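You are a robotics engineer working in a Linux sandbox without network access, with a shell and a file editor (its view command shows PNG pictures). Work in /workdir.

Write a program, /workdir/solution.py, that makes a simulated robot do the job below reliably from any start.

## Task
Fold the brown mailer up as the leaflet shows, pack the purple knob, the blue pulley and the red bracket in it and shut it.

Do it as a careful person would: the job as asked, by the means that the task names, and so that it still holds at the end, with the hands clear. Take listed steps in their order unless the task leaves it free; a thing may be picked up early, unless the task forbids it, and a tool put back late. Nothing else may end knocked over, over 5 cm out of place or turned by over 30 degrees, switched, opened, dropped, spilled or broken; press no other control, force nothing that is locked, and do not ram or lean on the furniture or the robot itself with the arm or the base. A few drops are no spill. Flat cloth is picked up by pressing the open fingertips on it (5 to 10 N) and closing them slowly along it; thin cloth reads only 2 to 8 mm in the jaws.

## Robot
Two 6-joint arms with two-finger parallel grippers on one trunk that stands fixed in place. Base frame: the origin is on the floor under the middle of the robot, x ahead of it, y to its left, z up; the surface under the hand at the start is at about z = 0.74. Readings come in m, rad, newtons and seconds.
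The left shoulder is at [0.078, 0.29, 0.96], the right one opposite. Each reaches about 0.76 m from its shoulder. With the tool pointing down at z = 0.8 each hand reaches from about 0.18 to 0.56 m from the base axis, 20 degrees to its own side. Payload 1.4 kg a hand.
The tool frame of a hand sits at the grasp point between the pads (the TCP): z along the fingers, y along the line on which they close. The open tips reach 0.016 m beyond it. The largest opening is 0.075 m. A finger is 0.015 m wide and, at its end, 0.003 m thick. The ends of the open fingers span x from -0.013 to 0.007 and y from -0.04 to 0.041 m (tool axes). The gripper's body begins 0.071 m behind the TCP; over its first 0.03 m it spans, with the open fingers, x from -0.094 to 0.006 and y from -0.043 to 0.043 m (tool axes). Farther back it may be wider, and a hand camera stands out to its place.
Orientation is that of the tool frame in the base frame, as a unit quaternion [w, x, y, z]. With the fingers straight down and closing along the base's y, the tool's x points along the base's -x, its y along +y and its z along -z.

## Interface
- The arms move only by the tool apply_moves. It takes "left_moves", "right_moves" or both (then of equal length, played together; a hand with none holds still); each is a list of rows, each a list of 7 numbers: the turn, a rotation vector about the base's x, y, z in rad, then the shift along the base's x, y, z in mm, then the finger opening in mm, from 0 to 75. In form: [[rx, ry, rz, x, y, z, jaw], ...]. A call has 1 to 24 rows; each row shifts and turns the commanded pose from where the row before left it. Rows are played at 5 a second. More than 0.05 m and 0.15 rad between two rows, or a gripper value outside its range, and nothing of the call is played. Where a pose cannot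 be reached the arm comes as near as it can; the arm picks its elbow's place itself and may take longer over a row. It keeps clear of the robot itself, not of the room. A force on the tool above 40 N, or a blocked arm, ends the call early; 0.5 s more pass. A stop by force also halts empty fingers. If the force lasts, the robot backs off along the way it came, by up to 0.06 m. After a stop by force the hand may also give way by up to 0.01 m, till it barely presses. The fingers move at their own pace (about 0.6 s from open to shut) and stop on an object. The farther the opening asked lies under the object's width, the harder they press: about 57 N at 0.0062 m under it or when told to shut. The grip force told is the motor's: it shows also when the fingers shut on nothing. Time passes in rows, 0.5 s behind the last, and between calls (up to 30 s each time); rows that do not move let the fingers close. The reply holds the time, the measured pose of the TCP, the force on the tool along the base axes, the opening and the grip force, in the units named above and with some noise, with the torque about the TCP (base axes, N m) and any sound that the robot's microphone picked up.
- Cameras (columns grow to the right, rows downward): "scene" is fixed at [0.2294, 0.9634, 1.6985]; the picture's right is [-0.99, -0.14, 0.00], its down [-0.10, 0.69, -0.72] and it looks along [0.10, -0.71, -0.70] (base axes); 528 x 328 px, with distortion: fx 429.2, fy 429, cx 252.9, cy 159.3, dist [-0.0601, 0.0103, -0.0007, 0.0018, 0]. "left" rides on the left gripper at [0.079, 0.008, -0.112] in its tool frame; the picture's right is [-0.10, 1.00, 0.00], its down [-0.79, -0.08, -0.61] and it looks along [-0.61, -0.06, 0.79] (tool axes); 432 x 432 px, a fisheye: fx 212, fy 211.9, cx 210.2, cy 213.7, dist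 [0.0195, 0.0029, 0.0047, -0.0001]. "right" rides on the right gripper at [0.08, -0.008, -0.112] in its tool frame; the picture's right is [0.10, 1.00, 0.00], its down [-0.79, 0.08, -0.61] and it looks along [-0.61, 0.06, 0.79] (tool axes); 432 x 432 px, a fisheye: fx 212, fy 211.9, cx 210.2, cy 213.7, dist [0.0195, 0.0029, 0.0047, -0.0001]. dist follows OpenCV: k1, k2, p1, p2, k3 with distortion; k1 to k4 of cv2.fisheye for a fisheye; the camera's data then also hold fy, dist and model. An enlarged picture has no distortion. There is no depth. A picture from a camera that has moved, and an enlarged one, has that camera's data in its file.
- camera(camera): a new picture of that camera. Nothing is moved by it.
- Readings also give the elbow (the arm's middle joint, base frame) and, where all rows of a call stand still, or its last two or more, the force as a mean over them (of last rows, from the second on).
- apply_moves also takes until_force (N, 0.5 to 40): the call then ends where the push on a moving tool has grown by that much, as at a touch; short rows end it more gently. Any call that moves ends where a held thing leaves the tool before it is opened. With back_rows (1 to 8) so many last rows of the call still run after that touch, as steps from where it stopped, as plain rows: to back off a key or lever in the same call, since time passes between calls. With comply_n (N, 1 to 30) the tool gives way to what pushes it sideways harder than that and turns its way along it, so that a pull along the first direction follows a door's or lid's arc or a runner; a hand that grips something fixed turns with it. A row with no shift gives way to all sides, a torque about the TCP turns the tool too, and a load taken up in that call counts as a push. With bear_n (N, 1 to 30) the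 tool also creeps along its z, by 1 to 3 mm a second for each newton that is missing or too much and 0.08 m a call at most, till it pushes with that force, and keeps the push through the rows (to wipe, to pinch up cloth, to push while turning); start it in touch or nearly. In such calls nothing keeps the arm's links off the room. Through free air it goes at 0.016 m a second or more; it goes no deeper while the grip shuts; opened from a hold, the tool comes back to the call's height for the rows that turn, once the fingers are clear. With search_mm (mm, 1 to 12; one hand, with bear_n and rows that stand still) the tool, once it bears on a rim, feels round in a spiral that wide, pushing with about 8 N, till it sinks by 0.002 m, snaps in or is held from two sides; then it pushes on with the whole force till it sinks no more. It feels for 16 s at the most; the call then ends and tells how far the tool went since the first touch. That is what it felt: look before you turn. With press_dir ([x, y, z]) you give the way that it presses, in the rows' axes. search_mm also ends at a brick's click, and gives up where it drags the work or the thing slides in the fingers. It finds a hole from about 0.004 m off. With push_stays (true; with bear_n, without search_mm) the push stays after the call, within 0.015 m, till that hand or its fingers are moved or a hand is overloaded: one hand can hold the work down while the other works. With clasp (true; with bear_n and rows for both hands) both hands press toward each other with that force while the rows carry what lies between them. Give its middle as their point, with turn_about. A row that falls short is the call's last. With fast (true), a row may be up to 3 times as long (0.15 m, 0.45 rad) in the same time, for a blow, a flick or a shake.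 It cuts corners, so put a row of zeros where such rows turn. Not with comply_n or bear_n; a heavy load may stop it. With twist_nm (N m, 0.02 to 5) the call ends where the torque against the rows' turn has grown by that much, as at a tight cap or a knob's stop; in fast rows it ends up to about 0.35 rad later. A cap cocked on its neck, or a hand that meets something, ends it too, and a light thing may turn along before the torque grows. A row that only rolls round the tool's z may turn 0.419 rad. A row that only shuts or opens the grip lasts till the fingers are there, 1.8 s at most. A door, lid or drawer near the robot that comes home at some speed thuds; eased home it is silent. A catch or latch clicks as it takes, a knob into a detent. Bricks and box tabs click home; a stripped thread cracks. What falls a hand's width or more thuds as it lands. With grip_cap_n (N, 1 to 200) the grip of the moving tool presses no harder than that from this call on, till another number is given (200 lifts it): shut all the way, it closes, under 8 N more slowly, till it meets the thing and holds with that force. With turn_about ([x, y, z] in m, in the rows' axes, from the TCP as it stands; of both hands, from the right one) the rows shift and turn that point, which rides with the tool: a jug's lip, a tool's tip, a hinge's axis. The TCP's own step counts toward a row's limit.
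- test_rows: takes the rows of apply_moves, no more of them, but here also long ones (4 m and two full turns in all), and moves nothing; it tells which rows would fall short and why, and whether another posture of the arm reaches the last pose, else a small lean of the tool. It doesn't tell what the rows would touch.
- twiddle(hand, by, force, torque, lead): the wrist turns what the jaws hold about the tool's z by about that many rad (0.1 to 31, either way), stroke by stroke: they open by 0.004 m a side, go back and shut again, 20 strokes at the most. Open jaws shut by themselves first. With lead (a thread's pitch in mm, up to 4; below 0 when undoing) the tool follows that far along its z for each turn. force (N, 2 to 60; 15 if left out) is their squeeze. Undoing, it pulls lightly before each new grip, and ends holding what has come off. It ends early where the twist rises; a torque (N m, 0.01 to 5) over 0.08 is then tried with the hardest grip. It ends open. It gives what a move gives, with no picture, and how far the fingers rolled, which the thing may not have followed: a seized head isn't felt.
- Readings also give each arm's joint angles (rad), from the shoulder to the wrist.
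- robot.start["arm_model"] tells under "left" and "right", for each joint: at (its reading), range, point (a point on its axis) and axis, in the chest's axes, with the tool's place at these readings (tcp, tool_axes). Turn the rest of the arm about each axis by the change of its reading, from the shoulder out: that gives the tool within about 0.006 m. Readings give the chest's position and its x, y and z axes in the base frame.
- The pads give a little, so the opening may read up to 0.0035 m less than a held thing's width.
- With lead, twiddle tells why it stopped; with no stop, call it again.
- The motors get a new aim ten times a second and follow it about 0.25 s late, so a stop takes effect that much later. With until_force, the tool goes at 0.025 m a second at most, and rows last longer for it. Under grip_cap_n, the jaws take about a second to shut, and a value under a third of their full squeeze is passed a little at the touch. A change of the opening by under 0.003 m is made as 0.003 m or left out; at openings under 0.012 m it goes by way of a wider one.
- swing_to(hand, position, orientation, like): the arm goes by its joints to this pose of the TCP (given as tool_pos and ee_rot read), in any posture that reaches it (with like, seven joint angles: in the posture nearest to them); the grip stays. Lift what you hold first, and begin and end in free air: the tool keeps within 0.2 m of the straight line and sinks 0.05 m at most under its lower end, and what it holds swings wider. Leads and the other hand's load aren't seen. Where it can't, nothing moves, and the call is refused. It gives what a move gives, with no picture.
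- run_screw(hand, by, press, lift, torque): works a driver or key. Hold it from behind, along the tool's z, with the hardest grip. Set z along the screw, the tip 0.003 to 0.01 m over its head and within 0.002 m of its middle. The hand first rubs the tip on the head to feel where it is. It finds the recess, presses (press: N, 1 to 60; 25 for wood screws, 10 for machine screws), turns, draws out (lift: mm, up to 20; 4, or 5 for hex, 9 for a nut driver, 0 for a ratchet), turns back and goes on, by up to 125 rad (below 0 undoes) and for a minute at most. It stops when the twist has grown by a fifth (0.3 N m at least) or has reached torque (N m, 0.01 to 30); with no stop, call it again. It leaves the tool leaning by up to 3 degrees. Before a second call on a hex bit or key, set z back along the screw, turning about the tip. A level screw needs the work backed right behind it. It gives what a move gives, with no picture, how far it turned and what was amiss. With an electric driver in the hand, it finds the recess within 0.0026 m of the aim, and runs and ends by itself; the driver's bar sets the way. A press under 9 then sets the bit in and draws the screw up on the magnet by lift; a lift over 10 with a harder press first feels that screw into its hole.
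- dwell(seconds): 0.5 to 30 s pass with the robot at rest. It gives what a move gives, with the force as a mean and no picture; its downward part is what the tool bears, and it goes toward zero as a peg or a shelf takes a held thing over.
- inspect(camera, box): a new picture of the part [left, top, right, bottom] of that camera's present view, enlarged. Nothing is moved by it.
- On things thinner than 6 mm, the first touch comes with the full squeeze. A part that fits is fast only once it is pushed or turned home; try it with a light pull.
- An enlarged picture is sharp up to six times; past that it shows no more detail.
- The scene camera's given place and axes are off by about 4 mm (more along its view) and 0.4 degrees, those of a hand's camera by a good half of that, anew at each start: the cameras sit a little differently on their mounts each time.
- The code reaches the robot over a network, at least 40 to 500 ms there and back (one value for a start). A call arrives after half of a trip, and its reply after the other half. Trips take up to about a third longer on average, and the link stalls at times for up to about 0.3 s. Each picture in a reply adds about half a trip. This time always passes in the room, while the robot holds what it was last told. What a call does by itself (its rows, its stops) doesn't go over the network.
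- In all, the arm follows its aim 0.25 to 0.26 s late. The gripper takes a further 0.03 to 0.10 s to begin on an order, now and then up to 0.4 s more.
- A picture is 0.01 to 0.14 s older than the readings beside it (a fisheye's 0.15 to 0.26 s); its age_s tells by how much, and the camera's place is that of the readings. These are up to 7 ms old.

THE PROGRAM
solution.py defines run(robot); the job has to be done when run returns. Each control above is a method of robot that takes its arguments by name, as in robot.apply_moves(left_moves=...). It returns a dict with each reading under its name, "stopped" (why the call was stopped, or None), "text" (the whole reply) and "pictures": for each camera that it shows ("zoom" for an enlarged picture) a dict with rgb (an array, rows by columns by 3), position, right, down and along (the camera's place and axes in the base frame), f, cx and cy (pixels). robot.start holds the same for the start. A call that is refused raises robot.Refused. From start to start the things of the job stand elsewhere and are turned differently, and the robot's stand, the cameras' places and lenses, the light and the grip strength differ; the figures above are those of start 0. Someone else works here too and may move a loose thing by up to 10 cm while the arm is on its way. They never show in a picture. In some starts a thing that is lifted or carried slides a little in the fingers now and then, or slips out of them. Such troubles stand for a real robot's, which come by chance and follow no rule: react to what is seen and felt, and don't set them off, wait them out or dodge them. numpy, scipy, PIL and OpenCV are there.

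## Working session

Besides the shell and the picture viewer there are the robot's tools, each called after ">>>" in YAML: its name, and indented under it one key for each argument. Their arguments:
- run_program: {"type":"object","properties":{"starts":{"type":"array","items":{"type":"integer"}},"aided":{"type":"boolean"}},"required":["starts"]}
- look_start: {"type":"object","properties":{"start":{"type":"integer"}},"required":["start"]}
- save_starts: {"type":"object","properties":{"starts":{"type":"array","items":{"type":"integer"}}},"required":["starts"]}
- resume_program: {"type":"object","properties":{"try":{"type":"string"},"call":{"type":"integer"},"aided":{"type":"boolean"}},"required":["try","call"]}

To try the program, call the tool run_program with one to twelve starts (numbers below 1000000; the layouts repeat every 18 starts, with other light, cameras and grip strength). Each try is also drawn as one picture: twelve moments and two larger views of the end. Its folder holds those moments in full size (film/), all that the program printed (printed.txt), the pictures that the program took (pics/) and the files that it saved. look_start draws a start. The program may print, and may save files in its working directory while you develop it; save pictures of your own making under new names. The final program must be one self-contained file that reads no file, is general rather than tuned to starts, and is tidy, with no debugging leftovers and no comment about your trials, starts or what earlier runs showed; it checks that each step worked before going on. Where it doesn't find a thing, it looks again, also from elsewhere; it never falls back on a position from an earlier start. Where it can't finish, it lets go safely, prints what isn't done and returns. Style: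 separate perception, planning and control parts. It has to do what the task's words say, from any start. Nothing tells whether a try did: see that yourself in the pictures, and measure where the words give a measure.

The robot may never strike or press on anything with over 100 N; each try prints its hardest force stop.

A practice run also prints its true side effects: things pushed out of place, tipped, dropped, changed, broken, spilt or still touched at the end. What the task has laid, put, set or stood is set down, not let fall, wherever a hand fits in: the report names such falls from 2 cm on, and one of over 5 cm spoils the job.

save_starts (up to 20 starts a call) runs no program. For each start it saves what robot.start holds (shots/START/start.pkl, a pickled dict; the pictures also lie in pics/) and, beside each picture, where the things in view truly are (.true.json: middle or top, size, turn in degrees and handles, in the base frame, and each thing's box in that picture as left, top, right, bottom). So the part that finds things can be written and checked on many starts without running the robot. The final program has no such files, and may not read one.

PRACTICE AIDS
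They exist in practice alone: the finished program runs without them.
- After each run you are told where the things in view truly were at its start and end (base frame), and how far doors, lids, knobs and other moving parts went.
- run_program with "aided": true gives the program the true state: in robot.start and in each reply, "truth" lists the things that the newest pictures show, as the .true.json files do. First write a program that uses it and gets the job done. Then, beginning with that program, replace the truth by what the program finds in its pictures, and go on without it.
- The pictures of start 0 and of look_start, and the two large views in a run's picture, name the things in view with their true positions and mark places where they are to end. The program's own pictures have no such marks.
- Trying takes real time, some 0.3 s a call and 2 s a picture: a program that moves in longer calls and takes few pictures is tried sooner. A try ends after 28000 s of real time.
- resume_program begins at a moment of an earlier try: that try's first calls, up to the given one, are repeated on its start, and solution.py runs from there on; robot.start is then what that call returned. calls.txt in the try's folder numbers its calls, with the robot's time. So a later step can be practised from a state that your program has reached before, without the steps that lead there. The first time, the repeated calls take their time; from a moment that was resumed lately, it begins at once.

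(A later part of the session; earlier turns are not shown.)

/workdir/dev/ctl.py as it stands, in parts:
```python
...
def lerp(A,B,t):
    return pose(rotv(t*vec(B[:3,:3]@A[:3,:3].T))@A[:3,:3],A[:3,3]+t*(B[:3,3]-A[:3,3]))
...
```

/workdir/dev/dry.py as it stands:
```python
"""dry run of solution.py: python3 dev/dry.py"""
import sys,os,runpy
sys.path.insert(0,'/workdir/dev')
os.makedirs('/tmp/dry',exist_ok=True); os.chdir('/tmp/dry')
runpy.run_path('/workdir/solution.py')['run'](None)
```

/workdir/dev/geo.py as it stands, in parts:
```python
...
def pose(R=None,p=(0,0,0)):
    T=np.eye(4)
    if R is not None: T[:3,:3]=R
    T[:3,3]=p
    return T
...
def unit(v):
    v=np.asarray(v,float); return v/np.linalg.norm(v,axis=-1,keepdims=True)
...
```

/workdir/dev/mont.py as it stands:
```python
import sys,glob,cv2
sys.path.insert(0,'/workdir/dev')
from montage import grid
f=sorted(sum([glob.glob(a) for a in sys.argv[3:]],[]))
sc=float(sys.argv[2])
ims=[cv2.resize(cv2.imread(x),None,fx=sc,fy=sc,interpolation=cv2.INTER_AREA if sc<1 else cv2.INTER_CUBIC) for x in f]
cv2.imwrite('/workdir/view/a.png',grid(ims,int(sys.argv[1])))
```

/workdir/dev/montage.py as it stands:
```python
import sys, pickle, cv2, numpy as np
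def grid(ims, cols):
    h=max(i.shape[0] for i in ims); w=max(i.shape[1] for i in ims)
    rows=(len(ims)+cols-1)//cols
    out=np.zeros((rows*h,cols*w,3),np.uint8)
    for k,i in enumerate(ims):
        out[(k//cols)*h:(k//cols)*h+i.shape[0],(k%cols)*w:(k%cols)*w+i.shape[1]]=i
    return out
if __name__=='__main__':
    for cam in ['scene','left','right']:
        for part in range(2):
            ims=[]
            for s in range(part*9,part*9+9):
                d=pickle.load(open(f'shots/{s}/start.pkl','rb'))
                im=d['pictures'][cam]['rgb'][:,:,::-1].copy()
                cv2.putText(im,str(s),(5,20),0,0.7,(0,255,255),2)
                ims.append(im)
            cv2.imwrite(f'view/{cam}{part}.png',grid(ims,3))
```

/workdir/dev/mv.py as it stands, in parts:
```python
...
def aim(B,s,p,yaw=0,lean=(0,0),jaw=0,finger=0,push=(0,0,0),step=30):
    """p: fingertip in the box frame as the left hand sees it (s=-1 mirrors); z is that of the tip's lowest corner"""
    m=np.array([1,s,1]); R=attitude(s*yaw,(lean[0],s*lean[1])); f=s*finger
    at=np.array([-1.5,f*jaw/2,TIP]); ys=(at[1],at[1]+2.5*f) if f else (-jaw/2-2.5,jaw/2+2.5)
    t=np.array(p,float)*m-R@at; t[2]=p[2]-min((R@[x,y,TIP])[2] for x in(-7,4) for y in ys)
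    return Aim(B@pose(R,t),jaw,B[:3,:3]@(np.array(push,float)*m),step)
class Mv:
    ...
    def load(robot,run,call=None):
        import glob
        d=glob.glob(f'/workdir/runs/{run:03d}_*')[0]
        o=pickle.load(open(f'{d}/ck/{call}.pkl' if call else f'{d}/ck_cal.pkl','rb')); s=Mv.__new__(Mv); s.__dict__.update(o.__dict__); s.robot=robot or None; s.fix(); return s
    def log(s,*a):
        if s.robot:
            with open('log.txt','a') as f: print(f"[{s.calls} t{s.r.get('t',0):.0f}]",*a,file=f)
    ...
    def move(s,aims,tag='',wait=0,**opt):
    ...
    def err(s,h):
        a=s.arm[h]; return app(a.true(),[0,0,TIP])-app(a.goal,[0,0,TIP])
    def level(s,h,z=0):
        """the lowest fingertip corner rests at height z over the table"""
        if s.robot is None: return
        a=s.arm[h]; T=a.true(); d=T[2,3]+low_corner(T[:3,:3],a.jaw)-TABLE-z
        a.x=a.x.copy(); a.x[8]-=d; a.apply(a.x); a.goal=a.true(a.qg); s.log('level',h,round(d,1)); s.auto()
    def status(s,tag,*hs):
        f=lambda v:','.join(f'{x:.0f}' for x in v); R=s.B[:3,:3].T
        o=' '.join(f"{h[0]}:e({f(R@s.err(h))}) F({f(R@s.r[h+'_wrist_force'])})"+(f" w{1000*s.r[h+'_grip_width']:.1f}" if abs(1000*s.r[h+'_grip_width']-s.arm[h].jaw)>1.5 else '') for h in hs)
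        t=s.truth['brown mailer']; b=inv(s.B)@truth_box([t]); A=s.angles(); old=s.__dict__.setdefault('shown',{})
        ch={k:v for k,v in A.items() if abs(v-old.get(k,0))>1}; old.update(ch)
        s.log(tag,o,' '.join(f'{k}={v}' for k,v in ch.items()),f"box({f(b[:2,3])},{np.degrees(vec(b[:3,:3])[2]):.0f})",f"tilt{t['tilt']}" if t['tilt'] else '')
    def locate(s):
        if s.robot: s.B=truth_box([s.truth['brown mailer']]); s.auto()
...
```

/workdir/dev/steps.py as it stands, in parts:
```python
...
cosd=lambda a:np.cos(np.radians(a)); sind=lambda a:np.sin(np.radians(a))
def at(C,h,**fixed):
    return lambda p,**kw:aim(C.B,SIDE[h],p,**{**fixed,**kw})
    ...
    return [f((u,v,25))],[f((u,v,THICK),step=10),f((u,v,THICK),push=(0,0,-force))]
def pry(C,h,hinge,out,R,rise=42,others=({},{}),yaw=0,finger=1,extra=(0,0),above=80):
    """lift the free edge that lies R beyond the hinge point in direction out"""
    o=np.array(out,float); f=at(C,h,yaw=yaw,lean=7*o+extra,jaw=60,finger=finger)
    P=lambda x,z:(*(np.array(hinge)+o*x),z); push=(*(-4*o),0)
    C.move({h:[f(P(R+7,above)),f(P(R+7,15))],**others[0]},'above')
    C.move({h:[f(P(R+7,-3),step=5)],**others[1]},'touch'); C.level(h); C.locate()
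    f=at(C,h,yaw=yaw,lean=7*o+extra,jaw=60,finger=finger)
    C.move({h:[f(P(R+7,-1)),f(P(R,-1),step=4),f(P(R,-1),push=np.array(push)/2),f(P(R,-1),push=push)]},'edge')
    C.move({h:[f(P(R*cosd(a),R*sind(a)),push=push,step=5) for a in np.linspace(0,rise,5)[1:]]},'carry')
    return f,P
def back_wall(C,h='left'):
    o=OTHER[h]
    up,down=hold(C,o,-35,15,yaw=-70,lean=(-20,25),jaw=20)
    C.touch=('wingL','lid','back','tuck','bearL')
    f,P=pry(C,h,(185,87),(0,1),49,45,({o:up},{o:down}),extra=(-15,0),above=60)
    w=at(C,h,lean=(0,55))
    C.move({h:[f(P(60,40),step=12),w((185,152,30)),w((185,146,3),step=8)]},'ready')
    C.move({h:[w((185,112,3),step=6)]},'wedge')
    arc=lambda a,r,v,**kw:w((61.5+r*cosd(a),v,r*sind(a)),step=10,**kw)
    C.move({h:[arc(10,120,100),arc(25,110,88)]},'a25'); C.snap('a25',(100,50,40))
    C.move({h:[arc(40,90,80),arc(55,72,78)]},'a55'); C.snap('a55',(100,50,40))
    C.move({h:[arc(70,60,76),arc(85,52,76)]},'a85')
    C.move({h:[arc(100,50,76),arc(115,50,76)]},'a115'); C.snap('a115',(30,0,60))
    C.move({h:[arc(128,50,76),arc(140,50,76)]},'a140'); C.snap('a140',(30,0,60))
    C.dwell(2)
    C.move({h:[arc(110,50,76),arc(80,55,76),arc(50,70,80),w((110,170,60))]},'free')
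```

View /workdir/view/a.png

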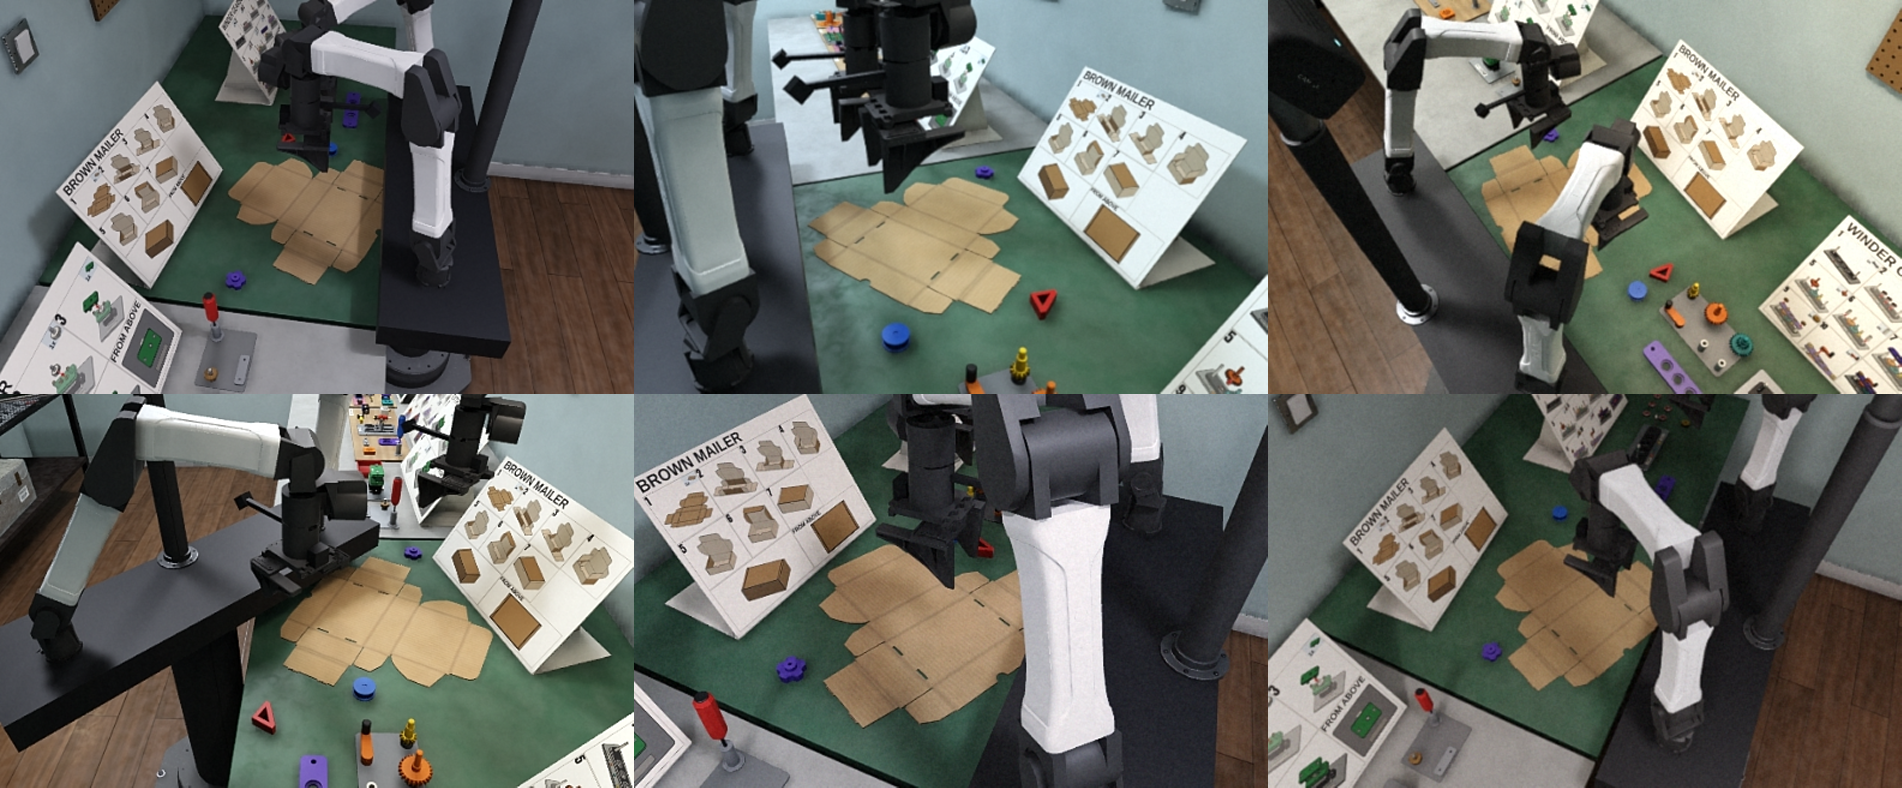

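```bash
cd /workdir
cat >> dev/steps.py <<'EOF'
def drag(C,x,y,yaw,u=10,force=6):
    goal=pose(rz(yaw),[x,y,TABLE]); kw=dict(yaw=-45,lean=(0,20),jaw=10)
    P=lambda B,z,**k:{h:[aim(B,SIDE[h],(u,78,z),**kw,**k)] for h in HANDS}
    join=lambda *ds:{h:sum((d[h] for d in ds),[]) for h in HANDS}
    C.touch=('floor',)
    C.move(join(P(C.B,70),P(C.B,20),P(C.B,THICK,step=9),P(C.B,THICK,push=(0,0,-force))),'press')
    C.move(P(goal,THICK,push=(0,0,-force),step=10),'drag')
    C.move(join(P(goal,THICK),P(goal,40)),'off')
    C.B=goal; C.status('off') if C.robot else 0; C.locate()
EOF
cat > solution.py <<'EOF'
import sys; sys.path.insert(0,'/workdir/dev')
from steps import *
def run(robot):
    C=Mv.load(robot,6)
    drag(C,325,0,5)
    back_wall(C)
EOF
sed -i 's/extra=(-15,0),above=60/extra=(-8,0),above=60/; s/up,down=hold(C,o,-35,15,yaw=-70,lean=(-20,25),jaw=20)/up,down=hold(C,o,-35,15,yaw=-70,lean=(-10,30),jaw=20)/; s/w=at(C,h,lean=(0,55))/w=at(C,h,lean=(-5,48))/' dev/steps.py; Q=1 python3 dev/dry.py 2>&1 | tail -20
```

```text
press n14  [30, 40, 102, 25, 71, -23] [26, 42, 102, 32, 71, -7]
drag n7  [34, 30, 122, 11, 74, -6] [29, 40, 105, 34, 69, -17]
off n4  [34, 24, 120, 19, 74, -6] [29, 35, 103, 40, 69, -17]
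above n10  [19, 50, 80, 36, 87, 22] [42, 25, 128, 7, 70, -25]
touch n6  [19, 52, 81, 33, 87, 22] [42, 29, 128, 2, 70, -25]
edge n5  [20, 52, 79, 34, 87, 23]
carry n9  [21, 50, 75, 41, 87, 25]
ready n14  [0, 55, 91, 18, 43, 9]
wedge n6  [5, 55, 92, 13, 44, 15]
a25 n7  [8, 45, 100, 11, 45, 20]
a55 n7  [12, 34, 117, 2, 46, 25]
a85 n5  [14, 30, 127, -7, 47, 27]
a115 n4  [16, 28, 134, -13, 48, 29]
a140 n4  [17, 29, 138, -19, 48, 31]
free n14  [-3, 35, 114, 19, 42, 4]
```

>>> resume_program:
  try: "006_start13"
  call: 17
  aided: true

```text
start 13: the program ran to its end; ended at 62 s after 20 calls; force stops 0; side effects: mailer is still touched; picture: runs/014_start13/film.png
truly, at the start (base frame, m): brown mailer middle [0.369, -0.002, 0.741], turned -97.0 degrees; purple knob middle [0.638, 0.151, 0.75], turned -125.0 degrees; brown mailer inside top [0.373, -0.003, 0.743], turned -97.0 degrees; blue pulley middle [0.572, -0.274, 0.75], turned 41.0 degrees; red bracket middle [0.464, -0.272, 0.75], turned 70.0 degrees; brown mailer left front ear middle [0.296, 0.13, 0.741], turned to -0.0 degrees (shut 90.0, open 0.0); brown mailer front wall middle [0.28, 0.009, 0.741], turned to 0.0 degrees (shut 90.0, open 0.0); bearing plate middle [0.37, -0.47, 0.744], turned -90.0 degrees; brown mailer left outer wall middle [0.385, 0.124, 0.741], turned to 0.0 degrees (shut 90.0, open 0.0); brown mailer left wall top middle [0.389, 0.157, 0.741], turned to 0.0 degrees (shut 90.0, open 0.0); brown mailer left inner wall middle [0.393, 0.188, 0.741], turned to 0.0 degrees (shut 90.0, open 0.0); spacer tube middle [0.456, -0.502, 0.763], turned -90.0 degrees; spacer tube middle [0.456, -0.45, 0.763], turned -90.0 degrees; brown mailer left back ear middle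 [0.473, 0.108, 0.741], turned to 0.0 degrees (shut 90.0, open 0.0); brown mailer right front ear middle [0.266, -0.113, 0.741], turned to -0.0 degrees (shut 90.0, open 0.0); brown mailer back wall middle [0.459, -0.013, 0.741], turned to -0.0 degrees (shut 90.0, open 0.0)
truly, at the end (base frame, m): brown mailer middle [0.352, -0.002, 0.741], turned -94.0 degrees; purple knob middle [0.638, 0.151, 0.75], turned -125.0 degrees; brown mailer inside top [0.356, -0.002, 0.743], turned -94.0 degrees; blue pulley middle [0.572, -0.274, 0.75], turned 41.0 degrees; red bracket middle [0.464, -0.272, 0.75], turned 70.0 degrees; brown mailer front wall middle [0.262, 0.005, 0.742], turned to 0.0 degrees (shut 90.0, open 0.0); brown mailer left back ear middle [0.45, 0.114, 0.742], turned to 0.0 degrees (shut 90.0, open 0.0); brown mailer right front ear middle [0.254, -0.117, 0.742], turned to 0.0 degrees (shut 90.0, open 0.0); brown mailer right outer wall middle [0.343, -0.129, 0.742], turned to 0.0 degrees (shut 90.0, open 0.0); brown mailer left inner wall middle [0.366, 0.19, 0.742], turned to -0.0 degrees (shut 90.0, open 0.0); brown mailer left wall top middle [0.364, 0.158, 0.742], turned to -0.0 degrees (shut 90.0, open 0.0); brown mailer left outer wall middle [0.361, 0.126, 0.742], turned to 0.0 degrees (shut 90.0, open 0.0); brown mailer left lid wing middle [0.54, 0.093, 0.742], turned to 0.0 degrees (shut 90.0, open 0.0); brown mailer back wall middle [0.442, -0.008, 0.742], turned to 0.0 degrees (shut 90.0, open 0.0); brown mailer right wall top middle [0.34, -0.161, 0.742], turned to -0.0 degrees (shut 90.0, open 0.0); brown mailer left front ear middle [0.272, 0.127, 0.742], turned to 0.0 degrees (shut 90.0, open 0.0)
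truly, parts that move: brown mailer left front ear turns from 90 (shut) to 0 (open) degrees: -0 at the start, -0 to -0 on the way, 0 at the end; brown mailer front wall turns from 90 (shut) to 0 (open) degrees: 0 at the start, 0 to 0 on the way, 0 at the end; brown mailer left outer wall turns from 90 (shut) to 0 (open) degrees: 0 at the start, 0 to 0 on the way, 0 at the end; brown mailer left wall top turns from 90 (shut) to 0 (open) degrees: 0 at the start, 0 to 0 on the way, -0 at the end; brown mailer left inner wall turns from 90 (shut) to 0 (open) degrees: 0 at the start, 0 to 0 on the way, -0 at the end; brown mailer left back ear turns from 90 (shut) to 0 (open) degrees: 0 at the start, 0 to 0 on the way, 0 at the end; brown mailer right front ear turns from 90 (shut) to 0 (open) degrees: -0 at the start, -0 to -0 on the way, 0 at the end; brown mailer back wall turns from 90 (shut) to 0 (open) degrees: -0 at the start, -0 to -0 on the way, 0 at the end
```

```bash
cd /workdir; R=$(ls -d runs/*|tail -1); cat $R/log.txt; python3 dev/mont.py 2 1 "$R/s_*.png"
```

```text
[18 t27] press l:e(-2,1,1) F(2,0,10) r:e(-2,-3,0) F(-3,-3,9)  box(0,0,0) 
[19 t29] drag l:e(24,-1,3) F(6,1,3) r:e(11,-3,1) F(1,-0,4)  box(-16,-1,4) 
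[20 t31] off l:e(4,2,2) F(0,0,-2) r:e(3,-1,1) F(2,0,-1)  box(-20,-1,5) 
[20 t31] off   box(24,-3,-7) 
[21 t33] above l:e(-2,0,0) F(3,-1,0) r:e(-1,-1,-1) F(1,1,-0)  box(0,0,0) 
[22 t35] touch l:e(-4,1,4) F(-2,1,3) r:e(-0,-5,0) F(-6,-4,24)  box(0,0,0) 
[22 t35] level left 0.8
[23 t37] edge l:e(-2,-5,3) F(-5,5,0)  box(0,0,-1) 
[24 t40] carry l:e(-5,-23,3) F(-3,2,-1)  box(1,0,-1) 
[25 t43] ready l:e(-3,1,-3) F(0,1,1)  box(1,0,-1) 
[26 t45] wedge l:e(-2,20,-2) F(1,7,2)  box(1,0,-1) 
[27 t47] a25 l:e(-4,2,-5) F(5,-0,-1)  box(3,-1,-2) 
[29 t50] a55 l:e(-3,1,-4) F(4,0,-2)  box(3,-1,-2) 
[31 t52] a85 l:e(-3,-1,-2) F(3,0,1)  box(3,-1,-2) 
[32 t54] a115 l:e(-3,-0,-1) F(3,1,-1)  box(3,-1,-2) 
[34 t55] a140 l:e(-4,-0,-2) F(1,1,1)  box(3,-1,-2) 
[37 t62] free l:e(0,1,-0) F(-4,-1,2)  box(3,-1,-2) 
```

View /workdir/view/a.png

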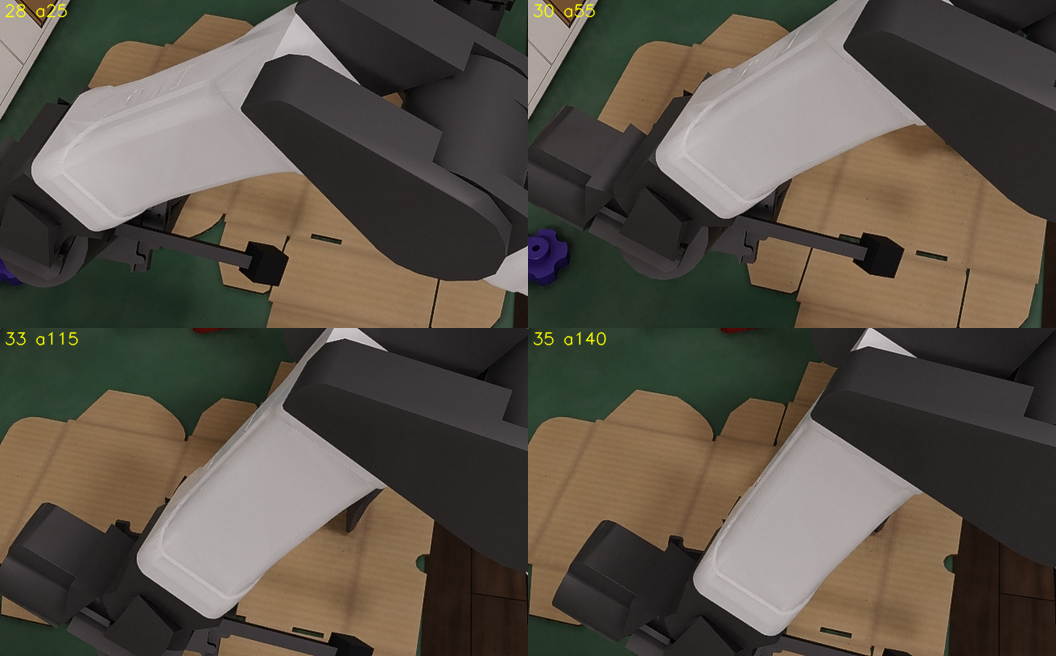

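```bash
cd /workdir; python3 - <<'EOF'
s=open('dev/steps.py').read()
a=s.index('def pry'); b=s.index('def back_wall')
s=s[:a]+'''def pry(C,h,hinge,out,R,rise=42,others=({},{}),yaw=0,finger=1,extra=(0,0),above=80):
    """lift the free edge that lies R beyond the hinge point in direction out"""
    o=np.array(out,float); f=at(C,h,yaw=yaw,lean=7*o+extra,jaw=60,finger=finger)
    P=lambda x,z:(*(np.array(hinge)+o*x),z); push=lambda a,b:(*(-a*o),-b)
    C.move({h:[f(P(R+10,above)),f(P(R+10,15))],**others[0]})
    C.move({h:[f(P(R+10,0),step=8),f(P(R+10,0),push=push(0,6))],**others[1]},'touch'); C.level(h); C.locate()
    C.move({h:[f(P(R+10,6)),f(P(R+8,3)),f(P(R+5,0),push=push(0,1)),f(P(R+2,0),push=push(2,2.5)),f(P(R,0),push=push(4,2.5)),f(P(R,0),push=push(7,2.5))]},'edge')
    C.move({h:[f(P(R,0),push=push(5,0))]+[f(P(R*cosd(a),R*sind(a)),push=push(4,0),step=6) for a in np.linspace(0,rise,5)[1:]]},'carry')
    return f,P
'''+s[b:]
s=s.replace("""    C.move(P(goal,THICK,push=(0,0,-force),step=10),'drag')
""","""    way={h:unit(app(goal,[u,78*s,0])-app(C.B,[u,78*s,0]))@goal[:3,:3]*[1,s,1] for h,s in SIDE.items()}
    mid=lerp(C.B,goal,0.1)
    C.move({h:[aim(B,s,(u,78,THICK),push=force*(0.6*way[h]-[0,0,1]),step=10,**kw) for B in (mid,goal)] for h,s in SIDE.items()},'drag')
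""").replace("u=10,force=6","u=10,force=8").replace("C.move(join(P(goal,THICK),P(goal,40)),'off')","C.move(join(P(goal,THICK,push=(0,0,-force)),P(goal,THICK),P(goal,40)))")
open('dev/steps.py','w').write(s)
EOF
python3 dev/dry.py 2>&1 | tr '\n' ';'
```

```text
press n15 ;drag n7 ;- n5 ;- n10 ;touch n6 ;edge n7 ;carry n9 ;ready n14 ;wedge n6 ;a25 n7 ;a55 n7 ;a85 n5 ;a115 n4 ;a140 n4 ;free n14 ;
```

>>> resume_program:
  try: "006_start13"
  call: 17
  aided: true

```text
start 13: the program ran to its end; ended at 63 s after 20 calls; force stops 0; side effects: mailer is still touched; picture: runs/015_start13/film.png
truly, at the start (base frame, m): brown mailer middle [0.369, -0.002, 0.741], turned -97.0 degrees; purple knob middle [0.638, 0.151, 0.75], turned -125.0 degrees; brown mailer inside top [0.373, -0.003, 0.743], turned -97.0 degrees; blue pulley middle [0.572, -0.274, 0.75], turned 41.0 degrees; red bracket middle [0.464, -0.272, 0.75], turned 70.0 degrees; brown mailer left front ear middle [0.296, 0.13, 0.741], turned to -0.0 degrees (shut 90.0, open 0.0); brown mailer front wall middle [0.28, 0.009, 0.741], turned to 0.0 degrees (shut 90.0, open 0.0); bearing plate middle [0.37, -0.47, 0.744], turned -90.0 degrees; brown mailer left outer wall middle [0.385, 0.124, 0.741], turned to 0.0 degrees (shut 90.0, open 0.0); brown mailer left wall top middle [0.389, 0.157, 0.741], turned to 0.0 degrees (shut 90.0, open 0.0); brown mailer left inner wall middle [0.393, 0.188, 0.741], turned to 0.0 degrees (shut 90.0, open 0.0); spacer tube middle [0.456, -0.502, 0.763], turned -90.0 degrees; spacer tube middle [0.456, -0.45, 0.763], turned -90.0 degrees; brown mailer left back ear middle [0.473, 0.108, 0.741], turned to 0.0 degrees (shut 90.0, open 0.0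); brown mailer right front ear middle [0.266, -0.113, 0.741], turned to -0.0 degrees (shut 90.0, open 0.0); brown mailer back wall middle [0.459, -0.013, 0.741], turned to -0.0 degrees (shut 90.0, open 0.0)
truly, at the end (base frame, m): brown mailer middle [0.351, 0.0, 0.741], turned -95.0 degrees; purple knob middle [0.638, 0.151, 0.75], turned -125.0 degrees; brown mailer inside top [0.355, -0.001, 0.743], turned -95.0 degrees; blue pulley middle [0.572, -0.274, 0.75], turned 41.0 degrees; red bracket middle [0.464, -0.272, 0.75], turned 70.0 degrees; brown mailer front wall middle [0.261, 0.007, 0.742], turned to 0.0 degrees (shut 90.0, open 0.0); brown mailer left back ear middle [0.45, 0.114, 0.742], turned to 0.0 degrees (shut 90.0, open 0.0); brown mailer right front ear middle [0.251, -0.114, 0.742], turned to 0.0 degrees (shut 90.0, open 0.0); brown mailer right outer wall middle [0.339, -0.127, 0.742], turned to 0.0 degrees (shut 90.0, open 0.0); brown mailer left inner wall middle [0.367, 0.191, 0.742], turned to -0.0 degrees (shut 90.0, open 0.0); brown mailer left wall top middle [0.365, 0.159, 0.742], turned to -0.0 degrees (shut 90.0, open 0.0); brown mailer left lid wing middle [0.54, 0.092, 0.742], turned to 0.0 degrees (shut 90.0, open 0.0); brown mailer back wall middle [0.441, -0.008, 0.742], turned to 0.0 degrees (shut 90.0, open 0.0); brown mailer left outer wall middle [0.362, 0.127, 0.742], turned to 0.0 degrees (shut 90.0, open 0.0); brown mailer right wall top middle [0.337, -0.16, 0.742], turned to -0.0 degrees (shut 90.0, open 0.0); brown mailer left front ear middle [0.272, 0.129, 0.742], turned to 0.0 degrees (shut 90.0, open 0.0)
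truly, parts that move: brown mailer left front ear turns from 90 (shut) to 0 (open) degrees: -0 at the start, -0 to -0 on the way, 0 at the end; brown mailer front wall turns from 90 (shut) to 0 (open) degrees: 0 at the start, 0 to 0.1 on the way, 0 at the end; brown mailer left outer wall turns from 90 (shut) to 0 (open) degrees: 0 at the start, 0 to 0 on the way, 0 at the end; brown mailer left wall top turns from 90 (shut) to 0 (open) degrees: 0 at the start, 0 to 0 on the way, -0 at the end; brown mailer left inner wall turns from 90 (shut) to 0 (open) degrees: 0 at the start, 0 to 0 on the way, -0 at the end; brown mailer left back ear turns from 90 (shut) to 0 (open) degrees: 0 at the start, 0 to 0 on the way, 0 at the end; brown mailer right front ear turns from 90 (shut) to 0 (open) degrees: -0 at the start, -0 to -0 on the way, 0 at the end; brown mailer back wall turns from 90 (shut) to 0 (open) degrees: -0 at the start, -0 to -0 on the way, 0 at the end
```

```bash
cd /workdir; R=$(ls -d runs/*|tail -1); cat $R/log.txt; python3 dev/mont.py 2 0.9 "$R/s_*.png"
```

```text
[18 t27] press l:e(-2,2,1) F(2,0,11) r:e(-2,-3,0) F(-2,-3,10)  box(0,0,0) 
[19 t30] drag l:e(18,-1,2) F(7,1,8) r:e(-20,-3,0) F(2,1,9)  box(-21,-1,3) 
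[20 t31] off   box(23,-1,-8) 
[22 t36] touch l:e(-4,2,-1) F(-4,2,7) r:e(-1,-5,0) F(-5,-5,24)  box(0,0,0) 
[22 t36] level left -0.7
[23 t38] edge l:e(-4,-7,2) F(-2,6,2)  box(0,0,0) 
[24 t40] carry l:e(-3,-21,4) F(-8,4,-0)  box(1,-1,-1) 
[25 t44] ready l:e(-4,1,-1) F(-6,-0,3)  box(1,-1,-1) 
[26 t46] wedge l:e(0,19,-1) F(-1,6,3)  box(1,-1,-1) 
[27 t48] a25 l:e(-2,1,-6) F(5,1,-2)  box(2,-2,-2) 
[29 t51] a55 l:e(-1,2,-2) F(4,1,-1)  box(2,-2,-2) 
[31 t53] a85 l:e(-2,0,-2) F(3,0,-1)  box(2,-2,-2) 
[32 t54] a115 l:e(-2,1,-2) F(3,1,-2)  box(3,-2,-2) 
[34 t56] a140 l:e(-2,-0,-1) F(0,1,2)  box(3,-1,-2) 
[37 t63] free l:e(2,0,0) F(-5,-1,1)  box(3,-1,-2) 
```

```bash
cd /workdir
python3 - <<'EOF'
s=open('dev/steps.py').read()
a=s.index("    C.move({h:[f(P(R+10,above))"); b=s.index("    C.move({h:[f(P(R,0),push=push(5,0))]")
s=s[:a]+'''    C.move({h:[f(P(R+7,above)),f(P(R+7,15))],**others[0]})
    C.move({h:[f(P(R+7,0),step=8),f(P(R+7,0),push=push(0,4.5))],**others[1]},'touch'); C.level(h); C.locate()
    C.move({h:[f(P(R+5,0),push=push(1,3)),f(P(R+2,0),push=push(3,3)),f(P(R,0),push=push(5,3)),f(P(R,0),push=push(7,3))]},'edge')
'''+s[b:]
s=s.replace("kw=dict(yaw=-45,lean=(0,20),jaw=10)","kw=dict(yaw=-90,lean=(0,25),jaw=10)").replace("(u,78,","(u,80,").replace("force*(0.6*way","force*(0.4*way")
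s=s.replace("    C.move({h:[f(P(R,0),push=push(5,0))]","    if C.robot and abs((C.B[:3,:3].T@C.err(h))[:2]@o)>4: raise RuntimeError('not seated')\n    C.move({h:[f(P(R,0),push=push(5,0))]")
open('dev/steps.py','w').write(s)
EOF
cat > solution.py <<'EOF'
import sys; sys.path.insert(0,'/workdir/dev')
from steps import *
def run(robot):
    C=Mv.load(robot,6)
    drag(C,325,0,5)
    try: back_wall(C)
    except RuntimeError as e: C.log(e)
EOF
python3 dev/dry.py 2>&1 | tr '\n' ';'
```

```text
press n22 ;drag n7 ;- n5 ;- n17 hh:25;touch n6 ;edge n4 ;carry n9 ;ready n14 ;wedge n6 ;a25 n7 ;a55 n7 ;a85 n5 ;a115 n4 ;a140 n4 ;free n14 ;
```

>>> resume_program:
  try: "006_start13"
  call: 17
  aided: true

```text
start 13: the program ran to its end; ended at 40 s after 6 calls; force stops 0; side effects: mailer is still touched; mailer left dust is still touched; picture: runs/016_start13/film.png
truly, at the start (base frame, m): brown mailer middle [0.369, -0.002, 0.741], turned -97.0 degrees; purple knob middle [0.638, 0.151, 0.75], turned -125.0 degrees; brown mailer inside top [0.373, -0.003, 0.743], turned -97.0 degrees; blue pulley middle [0.572, -0.274, 0.75], turned 41.0 degrees; red bracket middle [0.464, -0.272, 0.75], turned 70.0 degrees; brown mailer left front ear middle [0.296, 0.13, 0.741], turned to -0.0 degrees (shut 90.0, open 0.0); brown mailer front wall middle [0.28, 0.009, 0.741], turned to 0.0 degrees (shut 90.0, open 0.0); bearing plate middle [0.37, -0.47, 0.744], turned -90.0 degrees; brown mailer left outer wall middle [0.385, 0.124, 0.741], turned to 0.0 degrees (shut 90.0, open 0.0); brown mailer left wall top middle [0.389, 0.157, 0.741], turned to 0.0 degrees (shut 90.0, open 0.0); brown mailer left inner wall middle [0.393, 0.188, 0.741],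 turned to 0.0 degrees (shut 90.0, open 0.0); spacer tube middle [0.456, -0.502, 0.763], turned -90.0 degrees; spacer tube middle [0.456, -0.45, 0.763], turned -90.0 degrees; brown mailer left back ear middle [0.473, 0.108, 0.741], turned to 0.0 degrees (shut 90.0, open 0.0); brown mailer right front ear middle [0.266, -0.113, 0.741], turned to -0.0 degrees (shut 90.0, open 0.0); brown mailer back wall middle [0.459, -0.013, 0.741], turned to -0.0 degrees (shut 90.0, open 0.0)
truly, at the end (base frame, m): brown mailer middle [0.351, 0.0, 0.741], turned -92.0 degrees; purple knob middle [0.638, 0.151, 0.75], turned -125.0 degrees; brown mailer inside top [0.355, 0.0, 0.743], turned -92.0 degrees; blue pulley middle [0.572, -0.274, 0.75], turned 41.0 degrees; red bracket middle [0.464, -0.272, 0.75], turned 70.0 degrees; brown mailer left lid wing middle [0.537, 0.1, 0.741], turned to -0.0 degrees (shut 90.0, open 0.0); brown mailer front wall middle [0.261, 0.004, 0.742], turned to 0.0 degrees (shut 90.0, open 0.0); brown mailer left back ear middle [0.446, 0.118, 0.742], turned to 0.0 degrees (shut 90.0, open 0.0); brown mailer right front ear middle [0.257, -0.119, 0.742], turned to 0.0 degrees (shut 90.0, open 0.0); brown mailer lid middle [0.531, -0.008, 0.742], turned to -0.0 degrees (shut 90.0, open 0.0); brown mailer right outer wall middle [0.346, -0.128, 0.742], turned to 0.0 degrees (shut 90.0, open 0.0); brown mailer back wall middle [0.442, -0.004, 0.742], turned to 0.0 degrees (shut 90.0, open 0.0); brown mailer right wall top middle [0.344, -0.16, 0.742], turned to -0.0 degrees (shut 90.0, open 0.0); brown mailer tuck flap middle [0.616, -0.012, 0.742], turned to 0.0 degrees (shut 90.0, open 0.0); brown mailer left front ear middle [0.267, 0.126, 0.742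], turned to 0.0 degrees (shut 90.0, open 0.0); brown mailer left outer wall middle [0.357, 0.127, 0.742], turned to 0.0 degrees (shut 90.0, open 0.0)
truly, parts that move: brown mailer left front ear turns from 90 (shut) to 0 (open) degrees: -0 at the start, -0 to -0 on the way, 0 at the end; brown mailer front wall turns from 90 (shut) to 0 (open) degrees: 0 at the start, 0 to 0 on the way, 0 at the end; brown mailer left outer wall turns from 90 (shut) to 0 (open) degrees: 0 at the start, 0 to 0 on the way, 0 at the end; brown mailer left wall top turns from 90 (shut) to 0 (open) degrees: 0 at the start, 0 to 0 on the way, -0 at the end; brown mailer left inner wall turns from 90 (shut) to 0 (open) degrees: 0 at the start, 0 to 0 on the way, -0 at the end; brown mailer left back ear turns from 90 (shut) to 0 (open) degrees: 0 at the start, 0 to 0 on the way, 0 at the end; brown mailer right front ear turns from 90 (shut) to 0 (open) degrees: -0 at the start, -0 to -0 on the way, 0 at the end; brown mailer back wall turns from 90 (shut) to 0 (open) degrees: -0 at the start, -0 to -0 on the way, 0 at the end
```

```bash
cd /workdir; R=$(ls -d runs/*|tail -1); cat $R/log.txt; python3 dev/mont.py 2 0.9 "$R/s_*.png"
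```

```text
[18 t28] press l:e(-4,2,1) F(0,1,12) r:e(-3,-3,1) F(-1,-2,12)  box(0,0,0) 
[19 t31] drag l:e(22,1,3) F(6,2,8) r:e(8,-3,1) F(2,-1,6)  box(-16,0,4) 
[20 t32] off   box(25,-2,-7) 
[22 t38] touch l:e(-4,1,-0) F(3,-1,6) r:e(-2,-6,0) F(-6,-3,23)  box(1,0,0) 
[22 t38] level left -0.0
[23 t40] edge l:e(-7,-7,1) F(1,5,2)  box(0,0,0) 
[23 t40] not seated
Traceback (most recent call last):
  File "/workdir/dev/mont.py", line 7, in <module>
    cv2.imwrite('/workdir/view/a.png',grid(ims,int(sys.argv[1])))
                                      ~~~~^^^^^^^^^^^^^^^^^^^^^^
  File "/workdir/dev/montage.py", line 3, in grid
    h=max(i.shape[0] for i in ims); w=max(i.shape[1] for i in ims)
ValueError: max() iterable argument is empty
```

```bash
cd /workdir; ls; ls dev runs; wc -l dev/*.py; cat solution.py
```

```text
dev
pics
runs
shots
solution.py
start0
view
dev:
__pycache__
body.py
cal1.py
cal2.py
ctl.py
dry.py
geo.py
grip.py
mont.py
montage.py
mv.py
ov.py
pnp.py
rect0.py
steps.py
tri.py

runs:
002_start1
003_start1
004_start13
005_start13
006_start13
007_start13
008_start13
009_start13
010_start13
011_start13
012_start13
013_start13
014_start13
015_start13
016_start13
   22 dev/body.py
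   19 dev/cal1.py
   21 dev/cal2.py
  202 dev/ctl.py
    5 dev/dry.py
  141 dev/geo.py
   16 dev/grip.py
    7 dev/mont.py
   18 dev/montage.py
  132 dev/mv.py
   18 dev/ov.py
   46 dev/pnp.py
   20 dev/rect0.py
   44 dev/steps.py
   25 dev/tri.py
  736 total
import sys; sys.path.insert(0,'/workdir/dev')
from steps import *
def run(robot):
    C=Mv.load(robot,6)
    drag(C,325,0,5)
    try: back_wall(C)
    except RuntimeError as e: C.log(e)
```

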